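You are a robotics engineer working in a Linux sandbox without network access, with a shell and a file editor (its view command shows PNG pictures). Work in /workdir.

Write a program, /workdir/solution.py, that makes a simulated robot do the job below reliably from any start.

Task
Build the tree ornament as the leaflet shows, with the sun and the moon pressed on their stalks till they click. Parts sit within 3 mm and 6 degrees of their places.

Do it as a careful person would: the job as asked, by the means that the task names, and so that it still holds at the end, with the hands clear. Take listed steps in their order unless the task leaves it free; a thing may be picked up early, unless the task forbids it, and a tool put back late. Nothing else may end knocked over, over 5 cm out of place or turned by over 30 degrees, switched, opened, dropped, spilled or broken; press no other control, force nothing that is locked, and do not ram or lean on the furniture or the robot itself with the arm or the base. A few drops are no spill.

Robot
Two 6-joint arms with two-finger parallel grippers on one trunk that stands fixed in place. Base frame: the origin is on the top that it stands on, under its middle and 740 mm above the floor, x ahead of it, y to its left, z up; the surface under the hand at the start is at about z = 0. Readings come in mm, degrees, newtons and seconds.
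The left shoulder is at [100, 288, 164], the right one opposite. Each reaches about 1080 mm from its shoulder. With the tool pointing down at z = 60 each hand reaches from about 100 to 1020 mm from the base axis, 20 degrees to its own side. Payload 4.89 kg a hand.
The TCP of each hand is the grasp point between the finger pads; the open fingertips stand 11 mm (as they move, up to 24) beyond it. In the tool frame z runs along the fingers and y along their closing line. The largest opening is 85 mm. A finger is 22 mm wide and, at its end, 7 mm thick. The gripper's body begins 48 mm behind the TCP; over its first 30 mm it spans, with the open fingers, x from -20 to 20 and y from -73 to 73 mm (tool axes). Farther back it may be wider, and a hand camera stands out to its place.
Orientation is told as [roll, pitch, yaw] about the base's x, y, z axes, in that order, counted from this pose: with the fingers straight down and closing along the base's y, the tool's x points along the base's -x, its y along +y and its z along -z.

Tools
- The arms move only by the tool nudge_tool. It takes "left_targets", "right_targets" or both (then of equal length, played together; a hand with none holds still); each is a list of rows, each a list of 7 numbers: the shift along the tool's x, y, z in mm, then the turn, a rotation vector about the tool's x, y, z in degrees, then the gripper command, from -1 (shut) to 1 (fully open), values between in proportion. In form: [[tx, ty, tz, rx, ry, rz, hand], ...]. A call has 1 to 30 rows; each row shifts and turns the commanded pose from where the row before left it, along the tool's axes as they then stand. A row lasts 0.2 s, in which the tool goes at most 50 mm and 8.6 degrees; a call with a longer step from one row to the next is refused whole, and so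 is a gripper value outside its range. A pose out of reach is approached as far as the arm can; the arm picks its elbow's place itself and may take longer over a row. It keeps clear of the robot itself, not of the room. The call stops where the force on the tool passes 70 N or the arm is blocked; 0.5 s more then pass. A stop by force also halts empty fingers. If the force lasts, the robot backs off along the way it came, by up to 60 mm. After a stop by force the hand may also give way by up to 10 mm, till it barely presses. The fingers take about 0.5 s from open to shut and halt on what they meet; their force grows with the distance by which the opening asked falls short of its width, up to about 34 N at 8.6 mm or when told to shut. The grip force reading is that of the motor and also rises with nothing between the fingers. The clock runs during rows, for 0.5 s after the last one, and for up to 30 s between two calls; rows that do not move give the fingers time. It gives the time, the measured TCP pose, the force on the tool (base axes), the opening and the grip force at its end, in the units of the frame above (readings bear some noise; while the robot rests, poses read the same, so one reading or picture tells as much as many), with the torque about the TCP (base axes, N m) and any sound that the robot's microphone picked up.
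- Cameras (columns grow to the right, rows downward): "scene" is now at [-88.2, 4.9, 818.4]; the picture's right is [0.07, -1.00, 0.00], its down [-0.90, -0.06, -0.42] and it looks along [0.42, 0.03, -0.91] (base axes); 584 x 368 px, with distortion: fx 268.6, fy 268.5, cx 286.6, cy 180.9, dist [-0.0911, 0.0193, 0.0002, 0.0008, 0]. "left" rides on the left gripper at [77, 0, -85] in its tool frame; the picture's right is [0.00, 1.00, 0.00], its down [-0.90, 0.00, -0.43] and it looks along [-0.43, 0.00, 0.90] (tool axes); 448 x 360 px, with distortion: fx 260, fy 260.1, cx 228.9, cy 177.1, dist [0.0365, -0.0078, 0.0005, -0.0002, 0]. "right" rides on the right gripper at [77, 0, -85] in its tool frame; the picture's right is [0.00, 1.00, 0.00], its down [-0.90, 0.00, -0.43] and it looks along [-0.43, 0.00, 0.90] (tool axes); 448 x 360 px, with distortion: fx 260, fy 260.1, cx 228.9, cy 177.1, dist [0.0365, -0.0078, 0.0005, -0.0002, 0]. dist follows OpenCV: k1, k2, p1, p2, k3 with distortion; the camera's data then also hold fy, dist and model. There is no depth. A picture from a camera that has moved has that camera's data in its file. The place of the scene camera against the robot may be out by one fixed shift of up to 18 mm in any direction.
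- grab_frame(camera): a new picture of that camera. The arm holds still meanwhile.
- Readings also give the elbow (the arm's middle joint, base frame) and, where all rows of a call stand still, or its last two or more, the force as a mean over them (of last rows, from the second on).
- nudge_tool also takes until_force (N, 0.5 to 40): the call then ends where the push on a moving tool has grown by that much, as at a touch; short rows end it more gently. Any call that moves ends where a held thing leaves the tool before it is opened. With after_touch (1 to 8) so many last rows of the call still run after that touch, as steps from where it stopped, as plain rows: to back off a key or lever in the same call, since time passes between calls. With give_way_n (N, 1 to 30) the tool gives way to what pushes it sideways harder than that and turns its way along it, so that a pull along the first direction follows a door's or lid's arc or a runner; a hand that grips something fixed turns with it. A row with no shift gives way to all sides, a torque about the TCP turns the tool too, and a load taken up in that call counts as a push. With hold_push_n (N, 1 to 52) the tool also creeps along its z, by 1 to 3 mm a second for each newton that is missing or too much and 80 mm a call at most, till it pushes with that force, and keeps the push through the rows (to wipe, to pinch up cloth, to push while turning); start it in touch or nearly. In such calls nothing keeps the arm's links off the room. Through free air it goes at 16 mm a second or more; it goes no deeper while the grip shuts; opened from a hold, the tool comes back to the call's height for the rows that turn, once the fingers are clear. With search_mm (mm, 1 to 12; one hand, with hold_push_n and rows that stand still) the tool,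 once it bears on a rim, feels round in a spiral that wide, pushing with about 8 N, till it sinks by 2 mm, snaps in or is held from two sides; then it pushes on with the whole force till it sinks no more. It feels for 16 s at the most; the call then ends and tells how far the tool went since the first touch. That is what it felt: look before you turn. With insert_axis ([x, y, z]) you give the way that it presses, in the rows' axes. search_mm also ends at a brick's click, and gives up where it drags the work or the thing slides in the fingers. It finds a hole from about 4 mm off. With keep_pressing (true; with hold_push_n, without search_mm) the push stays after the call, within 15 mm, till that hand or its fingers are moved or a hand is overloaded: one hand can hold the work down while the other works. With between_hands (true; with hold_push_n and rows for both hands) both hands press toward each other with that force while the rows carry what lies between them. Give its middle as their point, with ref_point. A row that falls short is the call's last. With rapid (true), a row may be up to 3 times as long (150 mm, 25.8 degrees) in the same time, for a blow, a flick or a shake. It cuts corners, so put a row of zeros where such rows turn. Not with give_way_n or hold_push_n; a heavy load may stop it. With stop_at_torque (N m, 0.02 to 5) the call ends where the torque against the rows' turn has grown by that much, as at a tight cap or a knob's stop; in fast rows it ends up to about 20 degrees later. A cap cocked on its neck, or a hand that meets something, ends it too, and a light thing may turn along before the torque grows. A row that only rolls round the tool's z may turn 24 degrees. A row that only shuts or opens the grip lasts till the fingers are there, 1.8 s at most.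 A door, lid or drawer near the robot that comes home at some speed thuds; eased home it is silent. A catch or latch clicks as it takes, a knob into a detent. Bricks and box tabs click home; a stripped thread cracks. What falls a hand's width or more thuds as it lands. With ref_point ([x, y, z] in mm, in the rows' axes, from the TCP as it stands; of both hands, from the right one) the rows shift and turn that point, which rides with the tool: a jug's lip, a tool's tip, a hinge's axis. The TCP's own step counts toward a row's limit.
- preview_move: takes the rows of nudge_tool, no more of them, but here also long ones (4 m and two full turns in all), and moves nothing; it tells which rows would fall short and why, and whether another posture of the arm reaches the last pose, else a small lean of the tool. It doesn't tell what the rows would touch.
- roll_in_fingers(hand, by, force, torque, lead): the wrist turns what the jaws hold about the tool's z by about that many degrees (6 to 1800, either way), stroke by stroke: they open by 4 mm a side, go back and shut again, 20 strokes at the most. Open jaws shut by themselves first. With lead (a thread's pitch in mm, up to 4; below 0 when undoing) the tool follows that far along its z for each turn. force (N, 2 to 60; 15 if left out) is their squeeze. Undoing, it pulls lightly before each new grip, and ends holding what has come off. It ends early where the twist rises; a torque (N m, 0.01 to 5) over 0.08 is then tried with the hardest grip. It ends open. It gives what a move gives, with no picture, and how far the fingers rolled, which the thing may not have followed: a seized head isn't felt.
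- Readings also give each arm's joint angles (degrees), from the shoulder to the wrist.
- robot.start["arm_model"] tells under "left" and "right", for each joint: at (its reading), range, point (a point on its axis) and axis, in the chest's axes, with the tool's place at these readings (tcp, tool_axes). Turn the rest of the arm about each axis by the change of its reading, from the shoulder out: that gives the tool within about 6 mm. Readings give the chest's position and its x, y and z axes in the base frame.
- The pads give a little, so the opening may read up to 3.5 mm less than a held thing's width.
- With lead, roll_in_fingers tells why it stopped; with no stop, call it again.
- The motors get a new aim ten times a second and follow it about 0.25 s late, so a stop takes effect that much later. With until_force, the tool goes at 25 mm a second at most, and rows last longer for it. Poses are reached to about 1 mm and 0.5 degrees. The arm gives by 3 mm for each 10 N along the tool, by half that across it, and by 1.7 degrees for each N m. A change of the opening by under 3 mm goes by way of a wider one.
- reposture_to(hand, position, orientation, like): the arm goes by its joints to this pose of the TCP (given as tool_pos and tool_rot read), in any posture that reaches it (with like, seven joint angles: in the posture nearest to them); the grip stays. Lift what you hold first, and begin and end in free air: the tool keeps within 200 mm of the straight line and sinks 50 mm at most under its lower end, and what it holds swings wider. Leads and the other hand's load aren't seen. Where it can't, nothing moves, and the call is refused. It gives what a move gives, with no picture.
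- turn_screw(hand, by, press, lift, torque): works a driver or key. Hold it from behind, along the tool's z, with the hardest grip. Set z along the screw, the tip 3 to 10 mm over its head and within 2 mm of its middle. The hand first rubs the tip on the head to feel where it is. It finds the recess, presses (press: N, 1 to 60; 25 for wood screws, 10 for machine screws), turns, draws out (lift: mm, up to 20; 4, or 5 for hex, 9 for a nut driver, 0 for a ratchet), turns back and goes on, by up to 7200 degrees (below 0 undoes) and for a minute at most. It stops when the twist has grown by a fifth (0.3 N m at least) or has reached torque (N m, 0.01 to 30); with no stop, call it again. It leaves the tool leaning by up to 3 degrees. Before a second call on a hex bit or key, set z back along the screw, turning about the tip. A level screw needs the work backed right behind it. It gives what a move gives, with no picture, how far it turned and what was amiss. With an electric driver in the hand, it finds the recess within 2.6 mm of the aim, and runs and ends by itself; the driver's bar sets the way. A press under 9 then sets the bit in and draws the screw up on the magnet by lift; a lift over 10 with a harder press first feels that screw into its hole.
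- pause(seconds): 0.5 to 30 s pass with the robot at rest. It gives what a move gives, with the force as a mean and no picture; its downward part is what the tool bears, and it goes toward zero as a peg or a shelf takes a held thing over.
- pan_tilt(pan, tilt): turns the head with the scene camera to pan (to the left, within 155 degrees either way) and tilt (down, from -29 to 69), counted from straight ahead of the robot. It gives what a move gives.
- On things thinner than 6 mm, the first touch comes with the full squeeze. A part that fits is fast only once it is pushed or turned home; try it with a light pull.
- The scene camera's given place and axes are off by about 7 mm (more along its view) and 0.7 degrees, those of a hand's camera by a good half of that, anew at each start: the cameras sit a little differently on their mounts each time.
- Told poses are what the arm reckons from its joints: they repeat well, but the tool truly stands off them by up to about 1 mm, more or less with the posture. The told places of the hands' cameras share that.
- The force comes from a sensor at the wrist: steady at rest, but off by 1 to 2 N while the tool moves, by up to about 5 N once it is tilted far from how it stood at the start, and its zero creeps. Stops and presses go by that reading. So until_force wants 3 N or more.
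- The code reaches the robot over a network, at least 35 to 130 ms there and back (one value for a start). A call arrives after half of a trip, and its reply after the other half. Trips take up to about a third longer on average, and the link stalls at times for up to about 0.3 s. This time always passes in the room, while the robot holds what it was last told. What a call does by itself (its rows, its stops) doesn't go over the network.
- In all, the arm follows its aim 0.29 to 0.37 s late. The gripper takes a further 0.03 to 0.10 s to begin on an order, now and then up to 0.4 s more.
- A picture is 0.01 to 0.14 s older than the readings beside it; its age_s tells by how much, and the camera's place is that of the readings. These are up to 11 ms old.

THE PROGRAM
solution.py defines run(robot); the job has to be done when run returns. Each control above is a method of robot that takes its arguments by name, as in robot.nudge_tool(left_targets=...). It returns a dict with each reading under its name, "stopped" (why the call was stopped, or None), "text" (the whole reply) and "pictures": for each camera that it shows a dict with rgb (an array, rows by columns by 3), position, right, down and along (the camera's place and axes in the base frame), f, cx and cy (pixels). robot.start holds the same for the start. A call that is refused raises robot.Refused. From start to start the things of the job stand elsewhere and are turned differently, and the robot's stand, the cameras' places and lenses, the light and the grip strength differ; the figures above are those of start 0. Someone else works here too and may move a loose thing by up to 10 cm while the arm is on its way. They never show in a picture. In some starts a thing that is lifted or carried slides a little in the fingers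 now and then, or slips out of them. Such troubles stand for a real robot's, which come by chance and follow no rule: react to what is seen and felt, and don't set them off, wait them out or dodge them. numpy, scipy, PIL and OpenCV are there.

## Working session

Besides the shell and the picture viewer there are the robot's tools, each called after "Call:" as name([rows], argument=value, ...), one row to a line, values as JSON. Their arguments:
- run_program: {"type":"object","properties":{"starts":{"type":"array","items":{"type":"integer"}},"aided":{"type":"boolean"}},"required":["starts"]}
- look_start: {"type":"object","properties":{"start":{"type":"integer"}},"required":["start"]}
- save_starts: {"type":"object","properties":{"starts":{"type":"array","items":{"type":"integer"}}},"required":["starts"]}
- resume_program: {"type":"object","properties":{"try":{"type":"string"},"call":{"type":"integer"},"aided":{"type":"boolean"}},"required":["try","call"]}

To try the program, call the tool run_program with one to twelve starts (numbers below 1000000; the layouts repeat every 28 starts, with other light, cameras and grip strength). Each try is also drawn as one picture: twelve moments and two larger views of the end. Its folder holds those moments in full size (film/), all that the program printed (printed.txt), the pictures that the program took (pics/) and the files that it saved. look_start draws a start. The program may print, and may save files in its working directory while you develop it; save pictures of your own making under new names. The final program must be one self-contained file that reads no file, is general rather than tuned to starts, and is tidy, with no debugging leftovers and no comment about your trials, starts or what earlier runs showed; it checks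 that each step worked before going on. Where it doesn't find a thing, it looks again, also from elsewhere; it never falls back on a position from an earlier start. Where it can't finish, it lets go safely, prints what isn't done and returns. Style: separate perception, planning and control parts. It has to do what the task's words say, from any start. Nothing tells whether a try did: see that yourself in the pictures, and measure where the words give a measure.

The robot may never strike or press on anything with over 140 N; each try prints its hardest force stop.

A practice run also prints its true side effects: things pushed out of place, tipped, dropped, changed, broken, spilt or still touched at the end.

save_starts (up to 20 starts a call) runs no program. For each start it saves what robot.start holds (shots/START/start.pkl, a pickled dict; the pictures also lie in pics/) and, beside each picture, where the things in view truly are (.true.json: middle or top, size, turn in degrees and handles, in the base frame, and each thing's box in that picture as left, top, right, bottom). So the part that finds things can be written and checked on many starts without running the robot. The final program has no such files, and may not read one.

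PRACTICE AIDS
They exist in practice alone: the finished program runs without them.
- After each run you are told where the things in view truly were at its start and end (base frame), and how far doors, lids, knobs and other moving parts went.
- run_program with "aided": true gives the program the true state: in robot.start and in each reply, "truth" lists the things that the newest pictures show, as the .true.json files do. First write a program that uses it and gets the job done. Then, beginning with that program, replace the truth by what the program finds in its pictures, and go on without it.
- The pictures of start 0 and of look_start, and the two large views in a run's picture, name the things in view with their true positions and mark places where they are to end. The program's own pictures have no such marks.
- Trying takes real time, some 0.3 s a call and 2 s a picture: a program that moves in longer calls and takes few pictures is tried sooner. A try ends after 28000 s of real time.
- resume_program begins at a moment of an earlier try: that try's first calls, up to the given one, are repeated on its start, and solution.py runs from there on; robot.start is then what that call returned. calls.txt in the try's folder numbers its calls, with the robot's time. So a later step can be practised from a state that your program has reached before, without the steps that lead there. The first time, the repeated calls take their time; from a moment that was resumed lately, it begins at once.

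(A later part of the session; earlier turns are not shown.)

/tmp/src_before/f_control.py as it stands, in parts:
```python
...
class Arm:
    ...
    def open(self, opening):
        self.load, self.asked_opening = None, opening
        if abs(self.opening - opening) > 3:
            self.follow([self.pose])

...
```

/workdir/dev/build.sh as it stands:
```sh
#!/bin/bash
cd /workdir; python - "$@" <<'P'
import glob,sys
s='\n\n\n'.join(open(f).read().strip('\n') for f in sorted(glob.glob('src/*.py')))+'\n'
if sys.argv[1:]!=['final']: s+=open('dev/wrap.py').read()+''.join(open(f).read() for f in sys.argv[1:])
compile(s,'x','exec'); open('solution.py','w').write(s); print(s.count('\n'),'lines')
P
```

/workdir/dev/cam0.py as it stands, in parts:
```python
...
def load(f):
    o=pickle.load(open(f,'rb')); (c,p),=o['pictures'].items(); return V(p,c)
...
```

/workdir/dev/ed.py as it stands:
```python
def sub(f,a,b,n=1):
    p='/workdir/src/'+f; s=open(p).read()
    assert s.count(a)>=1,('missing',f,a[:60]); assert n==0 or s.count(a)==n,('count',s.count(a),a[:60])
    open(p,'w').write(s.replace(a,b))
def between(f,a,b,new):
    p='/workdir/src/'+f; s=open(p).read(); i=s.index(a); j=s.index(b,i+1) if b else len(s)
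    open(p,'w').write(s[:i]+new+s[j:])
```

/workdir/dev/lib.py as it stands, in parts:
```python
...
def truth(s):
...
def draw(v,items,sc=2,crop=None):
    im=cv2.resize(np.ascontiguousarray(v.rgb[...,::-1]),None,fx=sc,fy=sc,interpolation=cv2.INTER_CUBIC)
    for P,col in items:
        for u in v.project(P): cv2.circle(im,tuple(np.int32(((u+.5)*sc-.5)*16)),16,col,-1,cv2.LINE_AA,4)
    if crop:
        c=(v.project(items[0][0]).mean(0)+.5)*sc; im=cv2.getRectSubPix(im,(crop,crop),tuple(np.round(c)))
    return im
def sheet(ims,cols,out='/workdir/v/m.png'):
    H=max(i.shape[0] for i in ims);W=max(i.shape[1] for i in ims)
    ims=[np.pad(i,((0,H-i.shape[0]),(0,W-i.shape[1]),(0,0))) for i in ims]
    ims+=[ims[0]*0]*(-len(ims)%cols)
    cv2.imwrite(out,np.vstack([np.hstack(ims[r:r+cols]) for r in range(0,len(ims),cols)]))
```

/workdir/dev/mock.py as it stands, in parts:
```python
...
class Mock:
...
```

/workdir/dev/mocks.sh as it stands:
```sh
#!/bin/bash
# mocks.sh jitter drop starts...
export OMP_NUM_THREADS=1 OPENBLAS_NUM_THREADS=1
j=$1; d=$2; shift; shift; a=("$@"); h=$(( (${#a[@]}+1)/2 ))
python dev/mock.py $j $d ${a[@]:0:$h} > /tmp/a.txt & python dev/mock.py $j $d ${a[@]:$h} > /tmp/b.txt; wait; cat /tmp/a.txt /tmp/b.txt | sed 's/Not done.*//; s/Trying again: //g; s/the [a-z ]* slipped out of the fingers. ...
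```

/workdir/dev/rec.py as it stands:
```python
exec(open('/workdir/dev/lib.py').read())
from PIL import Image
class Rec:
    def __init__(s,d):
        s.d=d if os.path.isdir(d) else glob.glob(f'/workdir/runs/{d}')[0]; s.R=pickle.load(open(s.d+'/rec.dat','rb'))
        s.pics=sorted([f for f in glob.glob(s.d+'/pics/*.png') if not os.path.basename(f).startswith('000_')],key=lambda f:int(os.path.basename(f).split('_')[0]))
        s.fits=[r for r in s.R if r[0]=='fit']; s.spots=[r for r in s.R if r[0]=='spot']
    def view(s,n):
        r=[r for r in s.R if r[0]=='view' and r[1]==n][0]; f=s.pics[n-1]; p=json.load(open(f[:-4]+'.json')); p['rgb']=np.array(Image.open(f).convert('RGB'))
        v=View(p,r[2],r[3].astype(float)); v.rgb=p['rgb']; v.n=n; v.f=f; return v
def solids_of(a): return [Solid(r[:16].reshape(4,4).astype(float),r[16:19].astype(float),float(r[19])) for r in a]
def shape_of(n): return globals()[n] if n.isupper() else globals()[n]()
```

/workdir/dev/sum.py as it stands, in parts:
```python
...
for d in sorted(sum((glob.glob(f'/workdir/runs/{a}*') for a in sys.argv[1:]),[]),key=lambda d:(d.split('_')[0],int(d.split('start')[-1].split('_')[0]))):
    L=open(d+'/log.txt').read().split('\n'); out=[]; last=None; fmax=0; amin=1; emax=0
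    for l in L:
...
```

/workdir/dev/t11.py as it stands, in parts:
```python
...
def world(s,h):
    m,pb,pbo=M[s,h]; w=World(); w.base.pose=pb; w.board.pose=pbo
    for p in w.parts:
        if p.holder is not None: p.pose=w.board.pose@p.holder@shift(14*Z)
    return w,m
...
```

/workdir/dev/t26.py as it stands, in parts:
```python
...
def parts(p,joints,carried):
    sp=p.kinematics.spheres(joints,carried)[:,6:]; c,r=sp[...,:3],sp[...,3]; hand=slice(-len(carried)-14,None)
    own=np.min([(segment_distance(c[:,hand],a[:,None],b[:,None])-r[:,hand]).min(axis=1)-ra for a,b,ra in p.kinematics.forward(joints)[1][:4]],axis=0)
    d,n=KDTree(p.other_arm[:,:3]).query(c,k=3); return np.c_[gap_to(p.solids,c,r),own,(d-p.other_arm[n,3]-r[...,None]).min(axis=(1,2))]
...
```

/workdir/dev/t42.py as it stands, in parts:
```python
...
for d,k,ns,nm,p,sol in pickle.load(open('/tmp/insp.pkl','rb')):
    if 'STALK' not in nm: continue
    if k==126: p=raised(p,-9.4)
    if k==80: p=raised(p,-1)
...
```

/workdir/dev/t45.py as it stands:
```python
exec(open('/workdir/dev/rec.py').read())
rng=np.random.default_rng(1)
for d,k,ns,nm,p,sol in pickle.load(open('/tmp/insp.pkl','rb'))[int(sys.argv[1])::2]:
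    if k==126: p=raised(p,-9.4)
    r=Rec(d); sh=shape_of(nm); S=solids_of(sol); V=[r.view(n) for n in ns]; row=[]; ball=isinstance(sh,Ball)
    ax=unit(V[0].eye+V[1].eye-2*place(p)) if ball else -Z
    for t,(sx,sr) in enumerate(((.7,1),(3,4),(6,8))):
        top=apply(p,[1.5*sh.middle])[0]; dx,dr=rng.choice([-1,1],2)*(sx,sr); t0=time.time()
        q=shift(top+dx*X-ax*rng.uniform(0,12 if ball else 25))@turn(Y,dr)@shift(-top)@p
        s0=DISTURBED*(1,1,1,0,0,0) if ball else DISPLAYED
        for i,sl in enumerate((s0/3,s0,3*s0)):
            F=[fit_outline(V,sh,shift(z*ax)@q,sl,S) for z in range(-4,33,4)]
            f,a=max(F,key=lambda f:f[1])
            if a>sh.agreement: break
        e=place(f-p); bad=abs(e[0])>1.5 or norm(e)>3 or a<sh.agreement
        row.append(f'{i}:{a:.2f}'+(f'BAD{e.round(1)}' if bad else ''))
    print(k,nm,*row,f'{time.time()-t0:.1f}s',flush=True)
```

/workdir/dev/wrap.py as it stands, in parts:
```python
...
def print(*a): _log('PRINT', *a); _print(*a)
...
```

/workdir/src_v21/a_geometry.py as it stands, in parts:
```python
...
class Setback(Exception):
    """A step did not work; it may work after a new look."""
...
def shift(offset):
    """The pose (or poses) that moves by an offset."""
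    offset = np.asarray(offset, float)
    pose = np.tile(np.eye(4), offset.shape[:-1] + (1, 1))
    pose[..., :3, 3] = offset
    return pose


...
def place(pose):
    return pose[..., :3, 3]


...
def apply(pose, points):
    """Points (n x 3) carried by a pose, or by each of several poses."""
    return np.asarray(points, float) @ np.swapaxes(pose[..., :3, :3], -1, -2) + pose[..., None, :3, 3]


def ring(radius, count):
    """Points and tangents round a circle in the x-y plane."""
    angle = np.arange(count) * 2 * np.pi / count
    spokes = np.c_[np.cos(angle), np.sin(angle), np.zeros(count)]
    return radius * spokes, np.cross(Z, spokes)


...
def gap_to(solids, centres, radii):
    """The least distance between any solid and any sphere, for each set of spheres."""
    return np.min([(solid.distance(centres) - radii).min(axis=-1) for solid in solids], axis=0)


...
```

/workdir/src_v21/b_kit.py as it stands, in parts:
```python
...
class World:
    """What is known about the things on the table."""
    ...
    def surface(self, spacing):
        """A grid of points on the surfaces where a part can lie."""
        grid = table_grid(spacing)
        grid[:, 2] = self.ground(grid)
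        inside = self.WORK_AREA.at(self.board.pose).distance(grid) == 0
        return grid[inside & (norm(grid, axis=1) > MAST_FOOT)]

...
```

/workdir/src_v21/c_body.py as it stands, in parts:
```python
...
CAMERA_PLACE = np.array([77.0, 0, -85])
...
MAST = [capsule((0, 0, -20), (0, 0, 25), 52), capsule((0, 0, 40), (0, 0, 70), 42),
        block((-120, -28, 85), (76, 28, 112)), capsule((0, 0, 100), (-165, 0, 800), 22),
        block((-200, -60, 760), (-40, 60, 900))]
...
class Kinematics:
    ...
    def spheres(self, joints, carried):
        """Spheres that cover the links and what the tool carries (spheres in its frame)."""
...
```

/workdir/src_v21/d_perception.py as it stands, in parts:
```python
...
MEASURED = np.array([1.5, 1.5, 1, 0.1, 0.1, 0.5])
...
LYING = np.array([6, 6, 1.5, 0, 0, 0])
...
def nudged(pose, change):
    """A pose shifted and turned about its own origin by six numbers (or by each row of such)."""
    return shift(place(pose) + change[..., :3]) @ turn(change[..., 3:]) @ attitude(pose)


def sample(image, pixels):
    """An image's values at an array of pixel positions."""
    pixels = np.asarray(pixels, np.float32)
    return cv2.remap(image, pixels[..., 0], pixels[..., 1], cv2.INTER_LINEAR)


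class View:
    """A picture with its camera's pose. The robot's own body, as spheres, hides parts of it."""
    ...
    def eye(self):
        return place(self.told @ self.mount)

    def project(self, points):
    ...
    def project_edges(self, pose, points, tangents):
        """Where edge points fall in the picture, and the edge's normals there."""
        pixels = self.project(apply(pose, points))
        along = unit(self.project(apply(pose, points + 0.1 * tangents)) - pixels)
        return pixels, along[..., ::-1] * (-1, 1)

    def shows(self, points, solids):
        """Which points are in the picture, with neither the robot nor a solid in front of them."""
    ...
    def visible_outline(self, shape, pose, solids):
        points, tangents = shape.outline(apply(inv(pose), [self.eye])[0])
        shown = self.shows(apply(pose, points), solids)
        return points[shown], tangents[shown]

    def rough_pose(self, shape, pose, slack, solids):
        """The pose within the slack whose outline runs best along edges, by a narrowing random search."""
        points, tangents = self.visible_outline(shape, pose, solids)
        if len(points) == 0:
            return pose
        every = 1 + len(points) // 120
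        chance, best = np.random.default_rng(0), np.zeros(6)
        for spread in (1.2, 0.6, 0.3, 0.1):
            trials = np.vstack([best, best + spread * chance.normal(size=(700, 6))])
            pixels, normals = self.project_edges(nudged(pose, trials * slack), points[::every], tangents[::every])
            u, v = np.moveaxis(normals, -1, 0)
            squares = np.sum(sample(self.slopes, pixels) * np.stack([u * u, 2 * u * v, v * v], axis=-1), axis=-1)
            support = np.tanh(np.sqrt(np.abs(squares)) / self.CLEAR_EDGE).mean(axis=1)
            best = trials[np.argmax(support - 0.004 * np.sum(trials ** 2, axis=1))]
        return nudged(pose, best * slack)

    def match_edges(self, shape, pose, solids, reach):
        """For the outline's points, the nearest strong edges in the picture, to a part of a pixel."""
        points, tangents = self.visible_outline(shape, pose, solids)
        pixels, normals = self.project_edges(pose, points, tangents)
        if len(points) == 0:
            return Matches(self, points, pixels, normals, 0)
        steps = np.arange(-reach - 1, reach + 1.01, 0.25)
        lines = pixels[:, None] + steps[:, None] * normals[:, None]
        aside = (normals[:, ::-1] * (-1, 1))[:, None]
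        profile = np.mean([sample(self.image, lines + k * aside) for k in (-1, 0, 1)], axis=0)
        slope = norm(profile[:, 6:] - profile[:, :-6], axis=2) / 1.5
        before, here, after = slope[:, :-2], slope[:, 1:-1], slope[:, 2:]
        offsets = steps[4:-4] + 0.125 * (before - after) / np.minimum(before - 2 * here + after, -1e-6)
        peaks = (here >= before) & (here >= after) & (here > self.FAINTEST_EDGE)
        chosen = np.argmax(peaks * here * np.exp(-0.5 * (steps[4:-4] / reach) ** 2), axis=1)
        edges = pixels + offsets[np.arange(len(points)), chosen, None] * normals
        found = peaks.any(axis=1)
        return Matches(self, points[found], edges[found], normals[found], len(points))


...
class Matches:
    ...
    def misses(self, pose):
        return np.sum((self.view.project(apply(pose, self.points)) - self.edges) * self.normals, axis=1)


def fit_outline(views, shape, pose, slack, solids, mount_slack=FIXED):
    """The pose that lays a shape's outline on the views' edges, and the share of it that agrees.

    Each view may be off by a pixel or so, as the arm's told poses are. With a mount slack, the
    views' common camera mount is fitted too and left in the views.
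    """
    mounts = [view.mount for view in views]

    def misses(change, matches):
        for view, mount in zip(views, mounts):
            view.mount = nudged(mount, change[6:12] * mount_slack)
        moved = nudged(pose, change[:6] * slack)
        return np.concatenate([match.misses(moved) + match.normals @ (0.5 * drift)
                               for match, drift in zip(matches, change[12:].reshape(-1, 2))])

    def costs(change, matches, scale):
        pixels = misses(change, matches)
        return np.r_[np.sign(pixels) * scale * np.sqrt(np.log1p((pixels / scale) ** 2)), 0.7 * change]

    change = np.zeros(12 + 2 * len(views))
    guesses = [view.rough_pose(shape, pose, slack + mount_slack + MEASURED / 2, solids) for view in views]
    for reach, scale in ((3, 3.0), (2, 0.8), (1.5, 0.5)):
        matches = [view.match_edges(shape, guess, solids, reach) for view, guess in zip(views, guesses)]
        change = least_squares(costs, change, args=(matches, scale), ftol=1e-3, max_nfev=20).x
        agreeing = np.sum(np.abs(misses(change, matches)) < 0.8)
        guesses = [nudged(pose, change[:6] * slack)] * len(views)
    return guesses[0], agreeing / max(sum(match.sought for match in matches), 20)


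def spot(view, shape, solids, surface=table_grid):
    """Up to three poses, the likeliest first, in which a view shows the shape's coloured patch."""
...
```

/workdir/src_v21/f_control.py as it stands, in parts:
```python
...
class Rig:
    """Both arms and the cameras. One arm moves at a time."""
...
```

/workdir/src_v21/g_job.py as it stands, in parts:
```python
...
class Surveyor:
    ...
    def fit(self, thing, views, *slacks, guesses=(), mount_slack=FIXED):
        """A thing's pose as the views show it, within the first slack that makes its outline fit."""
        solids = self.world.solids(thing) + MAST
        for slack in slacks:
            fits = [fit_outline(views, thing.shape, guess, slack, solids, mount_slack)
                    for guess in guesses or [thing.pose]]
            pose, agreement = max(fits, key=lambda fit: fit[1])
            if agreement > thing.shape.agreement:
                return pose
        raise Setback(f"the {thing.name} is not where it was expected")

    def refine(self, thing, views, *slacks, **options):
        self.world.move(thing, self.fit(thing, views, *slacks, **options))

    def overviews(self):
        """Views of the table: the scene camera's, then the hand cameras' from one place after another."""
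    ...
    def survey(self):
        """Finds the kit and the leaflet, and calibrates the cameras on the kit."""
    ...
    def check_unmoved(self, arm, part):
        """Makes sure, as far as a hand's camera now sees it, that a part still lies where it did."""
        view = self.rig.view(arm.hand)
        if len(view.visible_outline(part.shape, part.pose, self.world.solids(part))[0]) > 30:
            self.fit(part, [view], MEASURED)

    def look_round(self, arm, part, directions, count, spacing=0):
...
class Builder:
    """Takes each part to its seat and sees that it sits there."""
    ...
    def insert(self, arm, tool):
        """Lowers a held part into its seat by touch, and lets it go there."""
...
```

```bash
cd /workdir; export OMP_NUM_THREADS=1; cat > dev/showfit.py <<'P'
exec(open('/workdir/dev/rec.py').read())
ims=[]
for a in sys.argv[2:]:
    d,k=a.split(':'); r=Rec(d); f=[f for f in r.fits if f[1]==int(k)][0]
    _,k,ns,nm,pose,slack,sol,ms,_=f; sh=shape_of(nm); S=solids_of(sol); V=[r.view(n) for n in ns]; p,ag=fit_outline(V,sh,pose,slack,S); print(a,ag,place(p))
    for v in V:
        m=v.match_edges(sh,p,S,1.5); P,_=v.visible_outline(sh,p,S); ok=np.abs(m.misses(p))<.8
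        ims.append(draw(v,[(apply(p,[sh.middle]),(255,0,0)),(apply(p,P),(0,0,255)),(apply(p,m.points[ok]),(0,255,0))],sc=3,crop=260))
sheet(ims,int(sys.argv[1]))
P
python dev/showfit.py 6 021_start74:91 021_start74:105 021_start78:169 021_start76:93 021_start74:151 021_start76:138
```

```text
021_start74:91 0.5 [102.81 190.1   11.14]
021_start74:105 0.4722222222222222 [102.9  189.96  11.41]
021_start78:169 0.6666666666666666 [448.9  -73.42  12.99]
021_start76:93 0.6291390728476821 [197.53 278.18  24.13]
021_start74:151 0.8277777777777777 [100.8  188.62  12.31]
021_start76:138 0.5294117647058824 [ 71.26 173.99  16.07]
```

View /workdir/v/m.png

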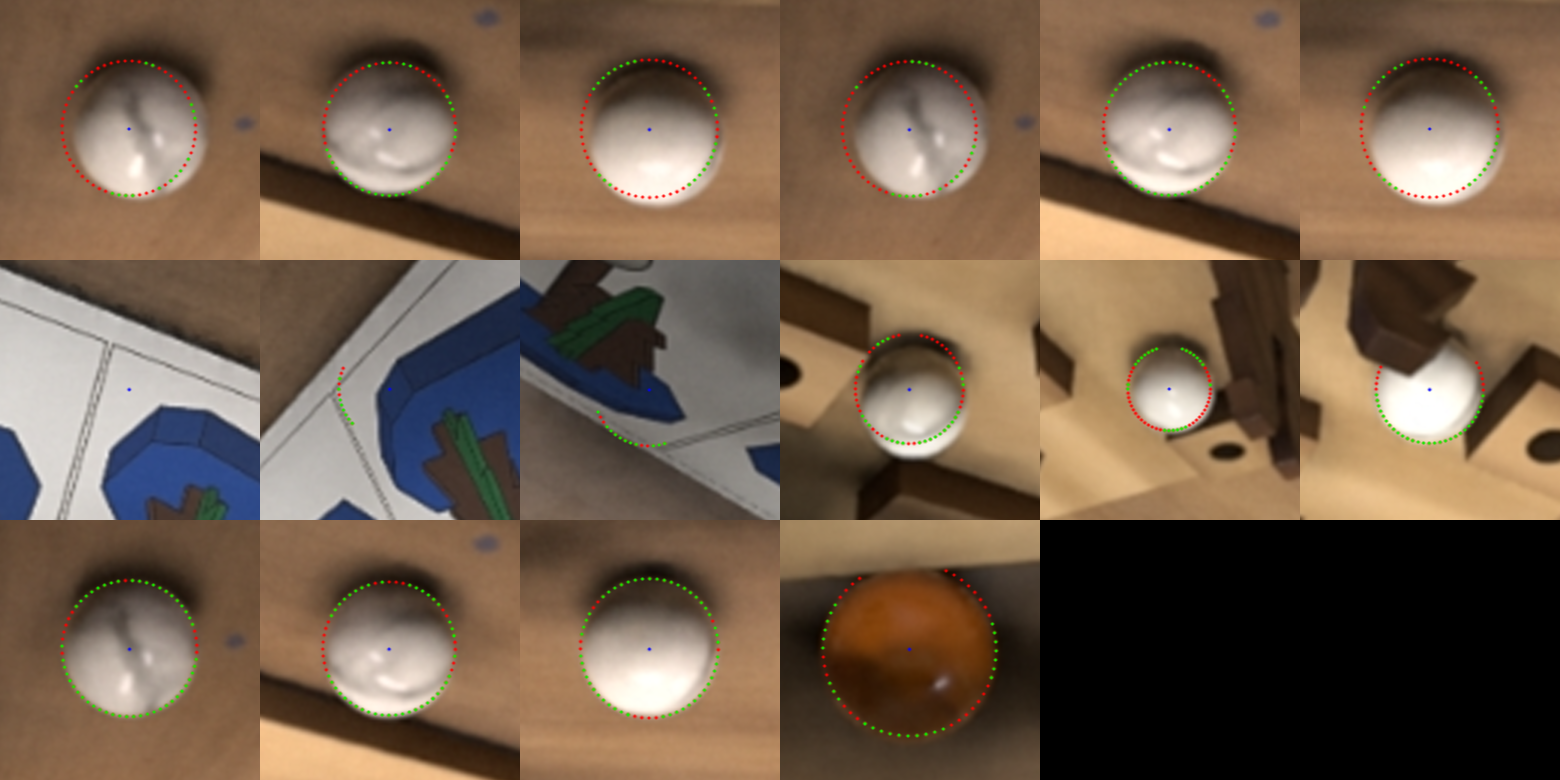

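```bash
cd /workdir; export OMP_NUM_THREADS=1; cat > dev/t46.py <<'P'
exec(open('/workdir/dev/rec.py').read())
import collections
def support(self, poses, points, tangents):
    if len(points)==0: return np.zeros((len(poses),0))
    every = 1 + len(points) // 120
    pixels, normals = self.project_edges(poses, points[::every], tangents[::every])
    u, v = np.moveaxis(normals, -1, 0)
    squares = np.sum(sample(self.slopes, pixels) * np.stack([u * u, 2 * u * v, v * v], axis=-1), axis=-1)
    return np.tanh(np.sqrt(np.abs(squares)) / self.CLEAR_EDGE)
def joint(views,shape,pose,slack,solids):
    O=[v.visible_outline(shape,pose,solids) for v in views]
    chance, best = np.random.default_rng(0), np.zeros(6)
    for spread in (1.2, 0.6, 0.3, 0.1):
        trials = np.vstack([best, best + spread * chance.normal(size=(700, 6))]); P=nudged(pose,trials*slack)
        s=np.hstack([support(v,P,*o) for v,o in zip(views,O)]).mean(axis=1)
        best = trials[np.argmax(s - 0.004 * np.sum(trials ** 2, axis=1))]
    return nudged(pose, best * slack)
_rp=View.rough_pose
res=collections.defaultdict(list)
for d in sorted(glob.glob('/workdir/runs/015*')+glob.glob('/workdir/runs/02[01]*'))[int(sys.argv[1])::2]:
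    r=Rec(d)
    for f in r.fits:
        _,k,ns,nm,pose,slack,sol,ms,T=f
        kind={6:'lying',1:'ins',.7:'stand'}.get(slack[0])
        if not kind or not nm.isupper() or (kind=='stand' and k%2): continue
        sh=shape_of(nm); V=[r.view(n) for n in ns]; S=solids_of(sol)
        View.rough_pose=_rp; A=fit_outline(V,sh,pose,slack,S)
        J=joint(V,sh,pose,slack+MEASURED/2,S); View.rough_pose=lambda *a: J; B=fit_outline(V,sh,pose,slack,S)
        if max(A[1],B[1])<.45 or (k==169 and '78' in d): continue
        res[kind,nm.split('_')[-1]].append((A[1],B[1],place(A[0]-pose)[2],place(B[0]-pose)[2],norm(apply(A[0]-B[0],[sh.middle]))))
pickle.dump(res,open(f'/tmp/r{sys.argv[1]}.pkl','wb'))
P
python dev/t46.py 0 & python dev/t46.py 1; wait; python - <<'P'
import pickle,numpy as np
np.set_printoptions(precision=2,suppress=True)
a,b=[pickle.load(open(f'/tmp/r{i}.pkl','rb')) for i in (0,1)]
for c in sorted(a):
    o=np.array(a[c]+b[c]); print(c,len(o),'A',np.percentile(o[:,0],[0,5,50]),'B',np.percentile(o[:,1],[0,5,50]),'zA',np.percentile(o[:,2],[0,100]),'zB',np.percentile(o[:,3],[0,100]),'d',o[:,4].max().round(1))
P
```

```text
('ins', 'MOON') 36 A [0.88 0.89 0.95] B [0.87 0.89 0.94] zA [-0.5   0.37] zB [-0.51  0.36] d 0.0
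('ins', 'RESIN') 107 A [0.62 0.65 0.77] B [0.61 0.65 0.77] zA [-0.57  1.38] zB [-0.56  1.37] d 0.1
('ins', 'STALK') 72 A [0.74 0.8  0.91] B [0.84 0.86 0.91] zA [-1.33  7.76] zB [-1.71  0.71] d 7.7
('ins', 'SUN') 36 A [0.75 0.76 0.89] B [0.75 0.76 0.88] zA [-1.29  0.72] zB [-1.29  0.74] d 0.1
('ins', 'WOOD') 108 A [0.54 0.6  0.74] B [0.56 0.6  0.74] zA [-2.76  0.21] zB [-2.76  0.26] d 0.4
('lying', 'MOON') 55 A [0.29 0.49 0.86] B [0.46 0.75 0.86] zA [-3.13  5.81] zB [-2.42  5.8 ] d 8.8
('lying', 'SUN') 56 A [0.69 0.75 0.85] B [0.69 0.76 0.85] zA [-3.75  1.21] zB [-3.75  1.22] d 0.0
('stand', 'RESIN') 45 A [0.6  0.62 0.75] B [0.59 0.63 0.76] zA [-1.07  1.19] zB [-1.08  1.2 ] d 0.9
('stand', 'STALK') 22 A [0.74 0.81 0.89] B [0.73 0.81 0.89] zA [-1.08  1.08] zB [-1.08  1.07] d 0.0
('stand', 'WOOD') 55 A [0.56 0.62 0.73] B [0.58 0.6  0.72] zA [-1.03  0.25] zB [-1.03  0.25] d 0.2
```

```bash
cd /workdir; export OMP_NUM_THREADS=1; python - <<'P'
import sys; sys.path.insert(0,'/workdir/dev')
from ed import *
between('d_perception.py','    def rough_pose(self','    def match_edges','''    def support(self, poses, points, tangents):
        """How clear an edge the picture has along some of an outline's points, in each pose: 0 to 1."""
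        every = 1 + len(points) // 120
        pixels, normals = self.project_edges(poses, points[::every], tangents[::every])
        u, v = np.moveaxis(normals, -1, 0)
        squares = np.sum(sample(self.slopes, pixels) * np.stack([u * u, 2 * u * v, v * v], axis=-1), axis=-1)
        return np.tanh(np.sqrt(np.abs(squares)) / self.CLEAR_EDGE)

''')
sub('d_perception.py','''def fit_outline(''','''def rough_pose(views, shape, pose, slack, solids):
    """The pose within the slack whose outline runs best along the views' edges, by a narrowing random search."""
    outlines = {view: view.visible_outline(shape, pose, solids) for view in views}
    views = [view for view in views if len(outlines[view][0])]
    if not views:
        return pose
    chance, best = np.random.default_rng(0), np.zeros(6)
    for spread in (1.2, 0.6, 0.3, 0.1):
        trials = np.vstack([best, best + spread * chance.normal(size=(700, 6))])
        support = np.hstack([view.support(nudged(pose, trials * slack), *outlines[view]) for view in views])
        best = trials[np.argmax(support.mean(axis=1) - 0.004 * np.sum(trials ** 2, axis=1))]
    return nudged(pose, best * slack)


def fit_outline(''')
sub('d_perception.py','''    change = np.zeros(12 + 2 * len(views))
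    guesses = [view.rough_pose(shape, pose, slack + mount_slack + MEASURED / 2, solids) for view in views]
''','''    def guess_from(*some_views):
        return rough_pose(some_views, shape, pose, slack + mount_slack + MEASURED / 2, solids)

    change = np.zeros(12 + 2 * len(views))
    guesses = [guess_from(view) for view in views] if mount_slack.any() else [guess_from(*views)] * len(views)
''')
sub('d_perception.py','''for match in matches), 20)''','''for match in matches), 25 * len(views))''')
P
python dev/t45.py 0 > /tmp/a.txt & python dev/t45.py 1 > /tmp/b.txt; wait; cat /tmp/a.txt /tmp/b.txt | grep "BAD\|STALK"; cat dev/t39.py
```

```text
119 LONG_STALK 0:0.88 0:0.88 1:0.87 3.0s
90 SHORT_STALK 0:0.95 0:0.95 0:0.94 1.3s
80 LONG_STALK 0:0.91 0:0.64BAD[ 11.7   0.  -21.9] 0:0.60BAD[ 12.3   0.  -14.7] 1.5s
102 LONG_STALK 0:0.93 0:0.58BAD[ 11.8   0.  -11.2] 0:0.91 1.6s
97 SHORT_STALK 0:0.88 0:0.90 1:0.86 2.8s
91 SHORT_STALK 0:0.87 0:0.85 0:0.85 1.4s
141 SHORT_STALK 0:0.98 0:0.99 1:0.98 2.8s
131 LONG_STALK 1:0.65 1:0.66 1:0.65 3.3s
95 LONG_STALK 0:0.89 0:0.61BAD[ 11.4   0.  -22.5] 0:0.58BAD[ 12.3   0.  -11.1] 1.4s
126 LONG_STALK 0:0.91 0:0.90 0:0.91 1.6s
exec(open('/workdir/dev/rec.py').read())
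np.set_printoptions(precision=0)
for d in sorted(glob.glob('runs/017*'))[int(sys.argv[1])::2]:
    r=Rec(d); L=pickle.load(open(d+'/located.dat','rb'))
    for o in pickle.load(open(d+'/drop.dat','rb')):
        key=f"{d.split('start')[1]}:{o['i']}"; w=World()
        for x,p in zip((w.board,w.base,w.leaflet,*w.parts),o['poses']): x.pose=p
        for i,p in L.items():
            if i<o['i']: w.parts[i].pose=p
        part=w.parts[o['i']]; V=[r.view(n) for n in o['far']]; sol=w.solids(part)+MAST; sh=part.shape; out=[]
        for g in chain([w.board.pose@part.holder,w.base.pose@part.seat],locate(V,sh,o['lost'],sol,[s for t in (w.leaflet,*w.parts) if t is not part for s in t.solids()])):
            if len(out)<2 and norm(place(g)-o['lost'])>250: out.append('-'); continue
            q,a=fit_outline(V,sh,g,DISTURBED,sol); e=norm(apply(q,[sh.middle])[0]-o['t']['centre']); out.append(f'{a:.2f}/{e:.0f}')
            if a>.45 and e<12: break
        print(key,o['t']['tilt'],*out,flush=True)
```

```bash
cd /workdir; export OMP_NUM_THREADS=1; python - <<'P'
import sys; sys.path.insert(0,'/workdir/dev')
from ed import *
between('g_job.py','''        """A thing's pose as the views show it, within''','    def refine(self','''        """A thing's pose as the views show it. A fit in a wider slack wins only if it is clearly better."""
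        solids = self.world.solids(thing) + MAST
        best, needed = None, thing.shape.agreement
        for slack in slacks:
            fits = [fit_outline(views, thing.shape, guess, slack, solids, mount_slack)
                    for guess in guesses or [thing.pose]]
            pose, agreement = max(fits, key=lambda fit: fit[1])
            if agreement > needed:
                best, needed = pose, agreement + 0.1
        if best is None:
            raise Setback(f"the {thing.name} is not where it was expected")
        return best

''')
s=open('dev/t45.py').read()
s=s.replace("        for i,sl in enumerate((s0/3,s0,3*s0)):","        need=sh.agreement; got=None\n        for j,sl in enumerate((s0/3,s0,3*s0)):").replace("            if a>sh.agreement: break\n","            if a>need: got=j,f,a; need=a+.1\n        i,f,a=got or (9,f,a)\n").replace("    if k==126:","    if 'STALK' not in nm: continue\n    if k==126:")
open('dev/t45.py','w').write(s)
P
python dev/t45.py 0 > /tmp/a.txt & python dev/t45.py 1 > /tmp/b.txt; wait; cat /tmp/a.txt /tmp/b.txt; python dev/t39.py 0 > /tmp/a.txt & python dev/t39.py 1 > /tmp/b.txt; wait; cat /tmp/a.txt /tmp/b.txt | awk '{print $1,$NF,NF-4}' | tr '\n' ';'
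```

```text
119 LONG_STALK 0:0.88 0:0.86 0:0.86 4.6s
90 SHORT_STALK 0:0.96 0:0.95 0:0.94 4.0s
80 LONG_STALK 0:0.90 0:0.90 1:0.91 4.2s
102 LONG_STALK 0:0.93 0:0.91 0:0.94 4.4s
97 SHORT_STALK 0:0.88 0:0.87 0:0.85 4.3s
91 SHORT_STALK 0:0.89 0:0.86 0:0.86 4.1s
141 SHORT_STALK 0:0.98 0:0.98 1:0.98 3.9s
131 LONG_STALK 2:0.84 2:0.85 2:0.84 4.2s
95 LONG_STALK 0:0.90 0:0.90 1:0.88 4.1s
126 LONG_STALK 0:0.91 0:0.92 2:0.91 4.2s
0:0 0.79/1 1;0:4 0.95/1 1;0:7 0.88/1 1;0:8 0.90/1 1;0:9 0.83/1 -1;11:1 0.87/1 1;11:5 0.79/1 1;11:6 0.79/2 1;11:7 0.88/0 1;11:8 0.80/1 0;11:9 0.49/1 0;13:0 0.69/7 1;13:1 0.91/1 1;13:4 0.80/2 1;13:5 0.77/2 1;13:6 0.75/2 1;13:7 0.78/1 1;13:8 0.87/1 1;13:9 0.90/1 1;6:0 0.69/2 1;6:1 0.85/0 1;6:5 0.70/1 1;6:6 0.78/1 1;6:7 0.76/0 1;6:8 0.79/1 1;6:9 0.88/1 1;1:1 0.91/0 1;1:4 0.92/2 1;1:5 0.79/1 1;1:6 0.76/2 1;1:7 0.85/1 1;1:8 0.87/1 1;1:9 0.82/1 0;12:1 0.76/1 1;12:5 0.81/1 1;12:6 0.84/1 1;12:7 0.84/1 1;12:8 0.83/1 1;12:9 0.72/1 1;18:0 0.85/6 1;18:4 0.82/1 1;18:5 0.72/1 1;18:6 0.78/2 1;18:7 0.29/94 5;18:8 0.81/1 1;18:9 0.83/1 1;
```

```bash
cd /workdir; export OMP_NUM_THREADS=1; cat > /tmp/t5.py <<'P'
exec(open('/workdir/dev/rec.py').read())
r=Rec('021_start78'); ims=[]
def mark(v,pts,sc):
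    im=draw(v,[],sc=sc)
    for u in v.project(np.array(pts,float)): cv2.circle(im,tuple(np.int32((u+.5)*sc)),14,(0,255,0),1)
    return im
a=mark(r.view(1),[(15,139,13),(-78,85,13),(72,-50,13),(122,246,27)],1.5); b=mark(r.view(20),[(141,-41,28),(143,54,29),(122,246,27)],1.5)
cv2.imwrite('/workdir/v/m.png',np.hstack([a[:540],b]))
P
python /tmp/t5.py
```

```text
(no output)
```

View /workdir/v/m.png

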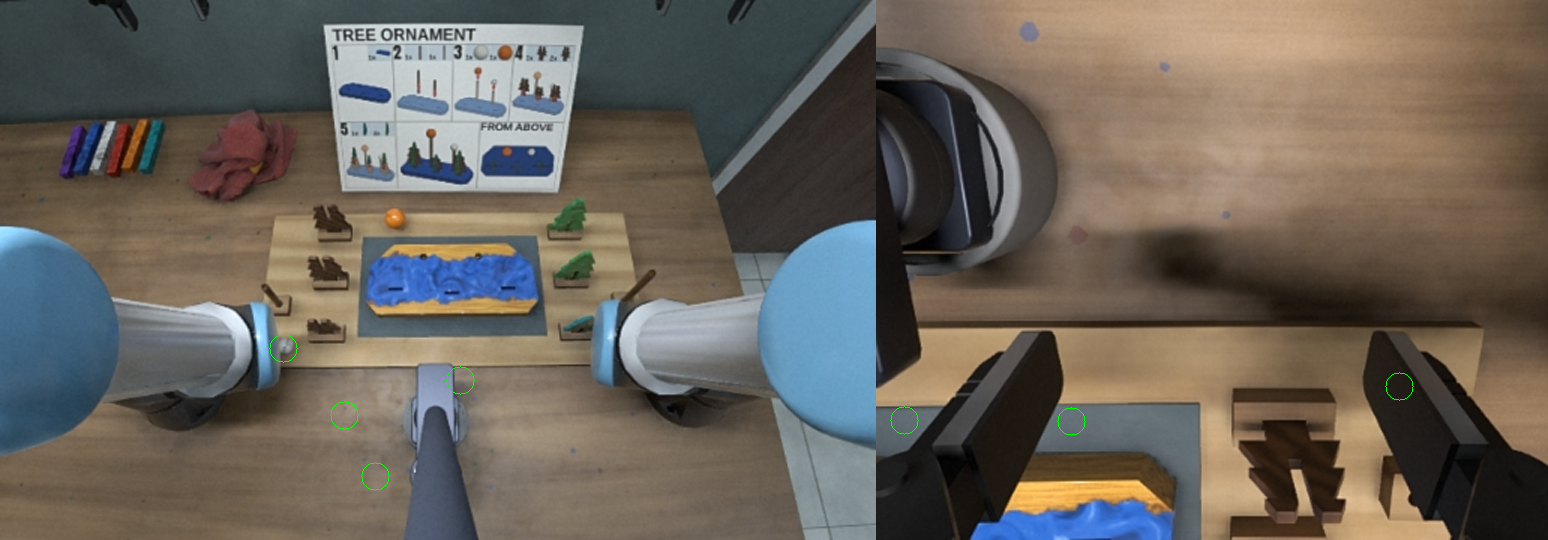

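```bash
cd /workdir; export OMP_NUM_THREADS=1; cat > dev/t47.py <<'P'
exec(open('/workdir/dev/rec.py').read())
import re
out=[]
for d in sorted(glob.glob('/workdir/runs/01[589]*')+glob.glob('/workdir/runs/02[01]*'))[int(sys.argv[1])::2]:
    r=Rec(d); L=open(d+'/log.txt').read()
    seen=[(int(m[1]),m[2].upper(),np.array(m[3].split(),float)) for m in re.finditer(r'(\d+) \d+s SEEN (moon|sun) \[(.*?)\]',L) if not (m[1]=='169' and '78' in d)]
    w=World(); w.board.pose=w.base.pose=shift(truth(int(d.split('start')[1])%28)['B'])
    for _,k,n,nm,mount,sol in r.spots:
        nxt=[s for s in seen if s[0]>k and s[1]==nm]
        if nm not in('SUN','MOON') or not nxt: continue
        v=r.view(n); v.mount=mount; sh=shape_of(nm); S=solids_of(sol)
        for p in spot(v,sh,S,w.surface):
            q,a=fit_outline([v],sh,p,LYING/2,S); px=norm(np.subtract(*v.project([place(p),nxt[0][2]])))
            out.append((nm,v.size[0]>500,px<8,round(a,2)))
pickle.dump(out,open(f'/tmp/r{sys.argv[1]}.pkl','wb'))
P
python dev/t47.py 0 & python dev/t47.py 1; wait; python - <<'P'
import pickle,numpy as np
np.set_printoptions(precision=2,suppress=True,linewidth=200)
o=sum((pickle.load(open(f'/tmp/r{i}.pkl','rb')) for i in (0,1)),[])
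for c in sorted({x[:3] for x in o}):
    a=np.sort([x[3] for x in o if x[:3]==c]); print(c[0],'scene' if c[1] else 'hand',c[2],len(a),a[:8] if c[2] else a[::-1][:40])
P
```

```text
MOON hand False 118 [0.92 0.87 0.73 0.63 0.63 0.6  0.6  0.59 0.57 0.57 0.56 0.56 0.5  0.5  0.48 0.48 0.48 0.48 0.48 0.48 0.47 0.45 0.44 0.44 0.43 0.42 0.41 0.41 0.41 0.41 0.4  0.4  0.4  0.4  0.4  0.4  0.4  0.4  0.38
 0.38]
MOON hand True 82 [0.45 0.46 0.52 0.53 0.55 0.57 0.58 0.6 ]
MOON scene False 51 [0.95 0.82 0.77 0.77 0.76 0.71 0.65 0.63 0.56 0.54 0.53 0.53 0.53 0.52 0.5  0.47 0.45 0.45 0.42 0.42 0.4  0.4  0.39 0.38 0.38 0.37 0.37 0.35 0.33 0.33 0.32 0.3  0.3  0.3  0.27 0.27 0.27 0.25 0.25
 0.23]
MOON scene True 45 [0.38 0.42 0.43 0.45 0.47 0.48 0.48 0.48]
SUN hand False 4 [1.   1.   0.93 0.85]
SUN hand True 74 [0.48 0.5  0.52 0.55 0.58 0.6  0.6  0.62]
SUN scene False 2 [0.75 0.72]
SUN scene True 46 [0.47 0.57 0.6  0.6  0.62 0.62 0.63 0.63]
```

```bash
cd /workdir; export OMP_NUM_THREADS=1; cat > dev/t48.py <<'P'
src=open('/workdir/dev/mock.py').read().split("if __name__")[0]; exec(src)
C=shift(CAMERA_PLACE); C[:3,:3]=np.c_[[0,1,0],[-.903,0,-.43],[-.43,0,.903]]
def _view(self,c):
    p=dict(R.start['pictures'][c])
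    if c!='scene': T=R.T[c]@C; p.update(position=place(T),right=T[:3,0],down=T[:3,1],along=T[:3,2])
    return View(p,np.eye(4),np.vstack([a.spheres() for a in self.arms]))
ims=[]
for n in (0,22,7,2):
    R=Mock(n); Rig.view=_view; b=Builder(R); b.surveyor.survey(); w=b.world
    for p in w.parts[:2]: p.pose=w.base.pose@p.seat
    G=w.surface(8)+13*Z; S=w.solids(*w.parts[2:4])+MAST; cnt=np.zeros(len(G)); nv=0
    for v in b.surveyor.overviews():
        nv+=1; cnt+=v.shows(G,S)&(np.sum([v.shows(G+o,S) for o in ring(11,6)[0]],axis=0)>=5)
    free=gap_to(S,G[:,None]+6*Z,14)>0
    im=np.zeros((380,520,3),np.uint8)
    for g,c,f in zip(G,cnt,free):
        if f: cv2.circle(im,(int((650-g[1])*.4),int((800-g[0])*.4)),2,[(0,0,255),(0,200,255),(0,160,0)][min(int(c),2)],-1)
    B=place(w.board.pose)
    for m in range(28):
        T=truth(m)
        for nm in ('orange sun ball','white moon ball'):
            g=T[nm]['centre']-T['B']+B; cv2.circle(im,(int((650-g[1])*.4),int((800-g[0])*.4)),2,(255,255,255),-1)
    ims.append(im); print(n,nv)
sheet(ims,2)
P
python dev/t48.py
```

```text
0 9
22 9
7 9
2 9
```

View /workdir/v/m.png

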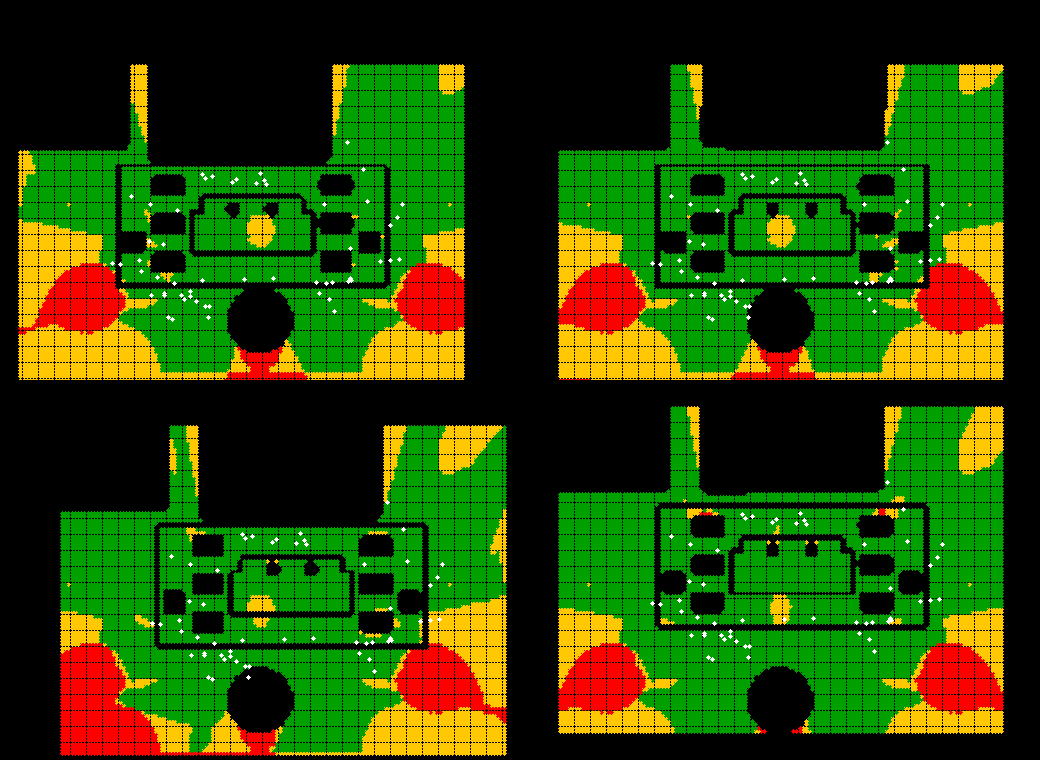

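```bash
cd /workdir; export OMP_NUM_THREADS=1; python - <<'P'
import sys; sys.path.insert(0,'/workdir/dev')
from ed import *
sub('g_job.py','''        view = self.rig.view(arm.hand)
        if len(view.visible_outline(part.shape, part.pose, self.world.solids(part))[0]) > 30:
            self.fit(part, [view], MEASURED)
''','''        view, solids = self.rig.view(arm.hand), self.world.solids(part) + MAST
        in_sight = len(view.visible_outline(part.shape, part.pose, solids)[0]) > 30
        if in_sight and fit_outline([view], part.shape, part.pose, MEASURED, solids)[1] < 0.8 * part.shape.agreement:
            raise Setback(f"the {part.name} is no longer where it was")
''')
P
dev/build.sh; dev/mocks.sh 0 - 24 25 26 27
```

```text
1724 lines
24 sim 440 cpu 17 pics 65 mm:r8>8 ss:r9>9
25 sim 463 cpu 21 pics 68 tr:r10>10
26 sim 456 cpu 15 pics 65 mm:l7>7
27 sim 429 cpu 16 pics 65 mm:l11>11 ss:l8>8
```

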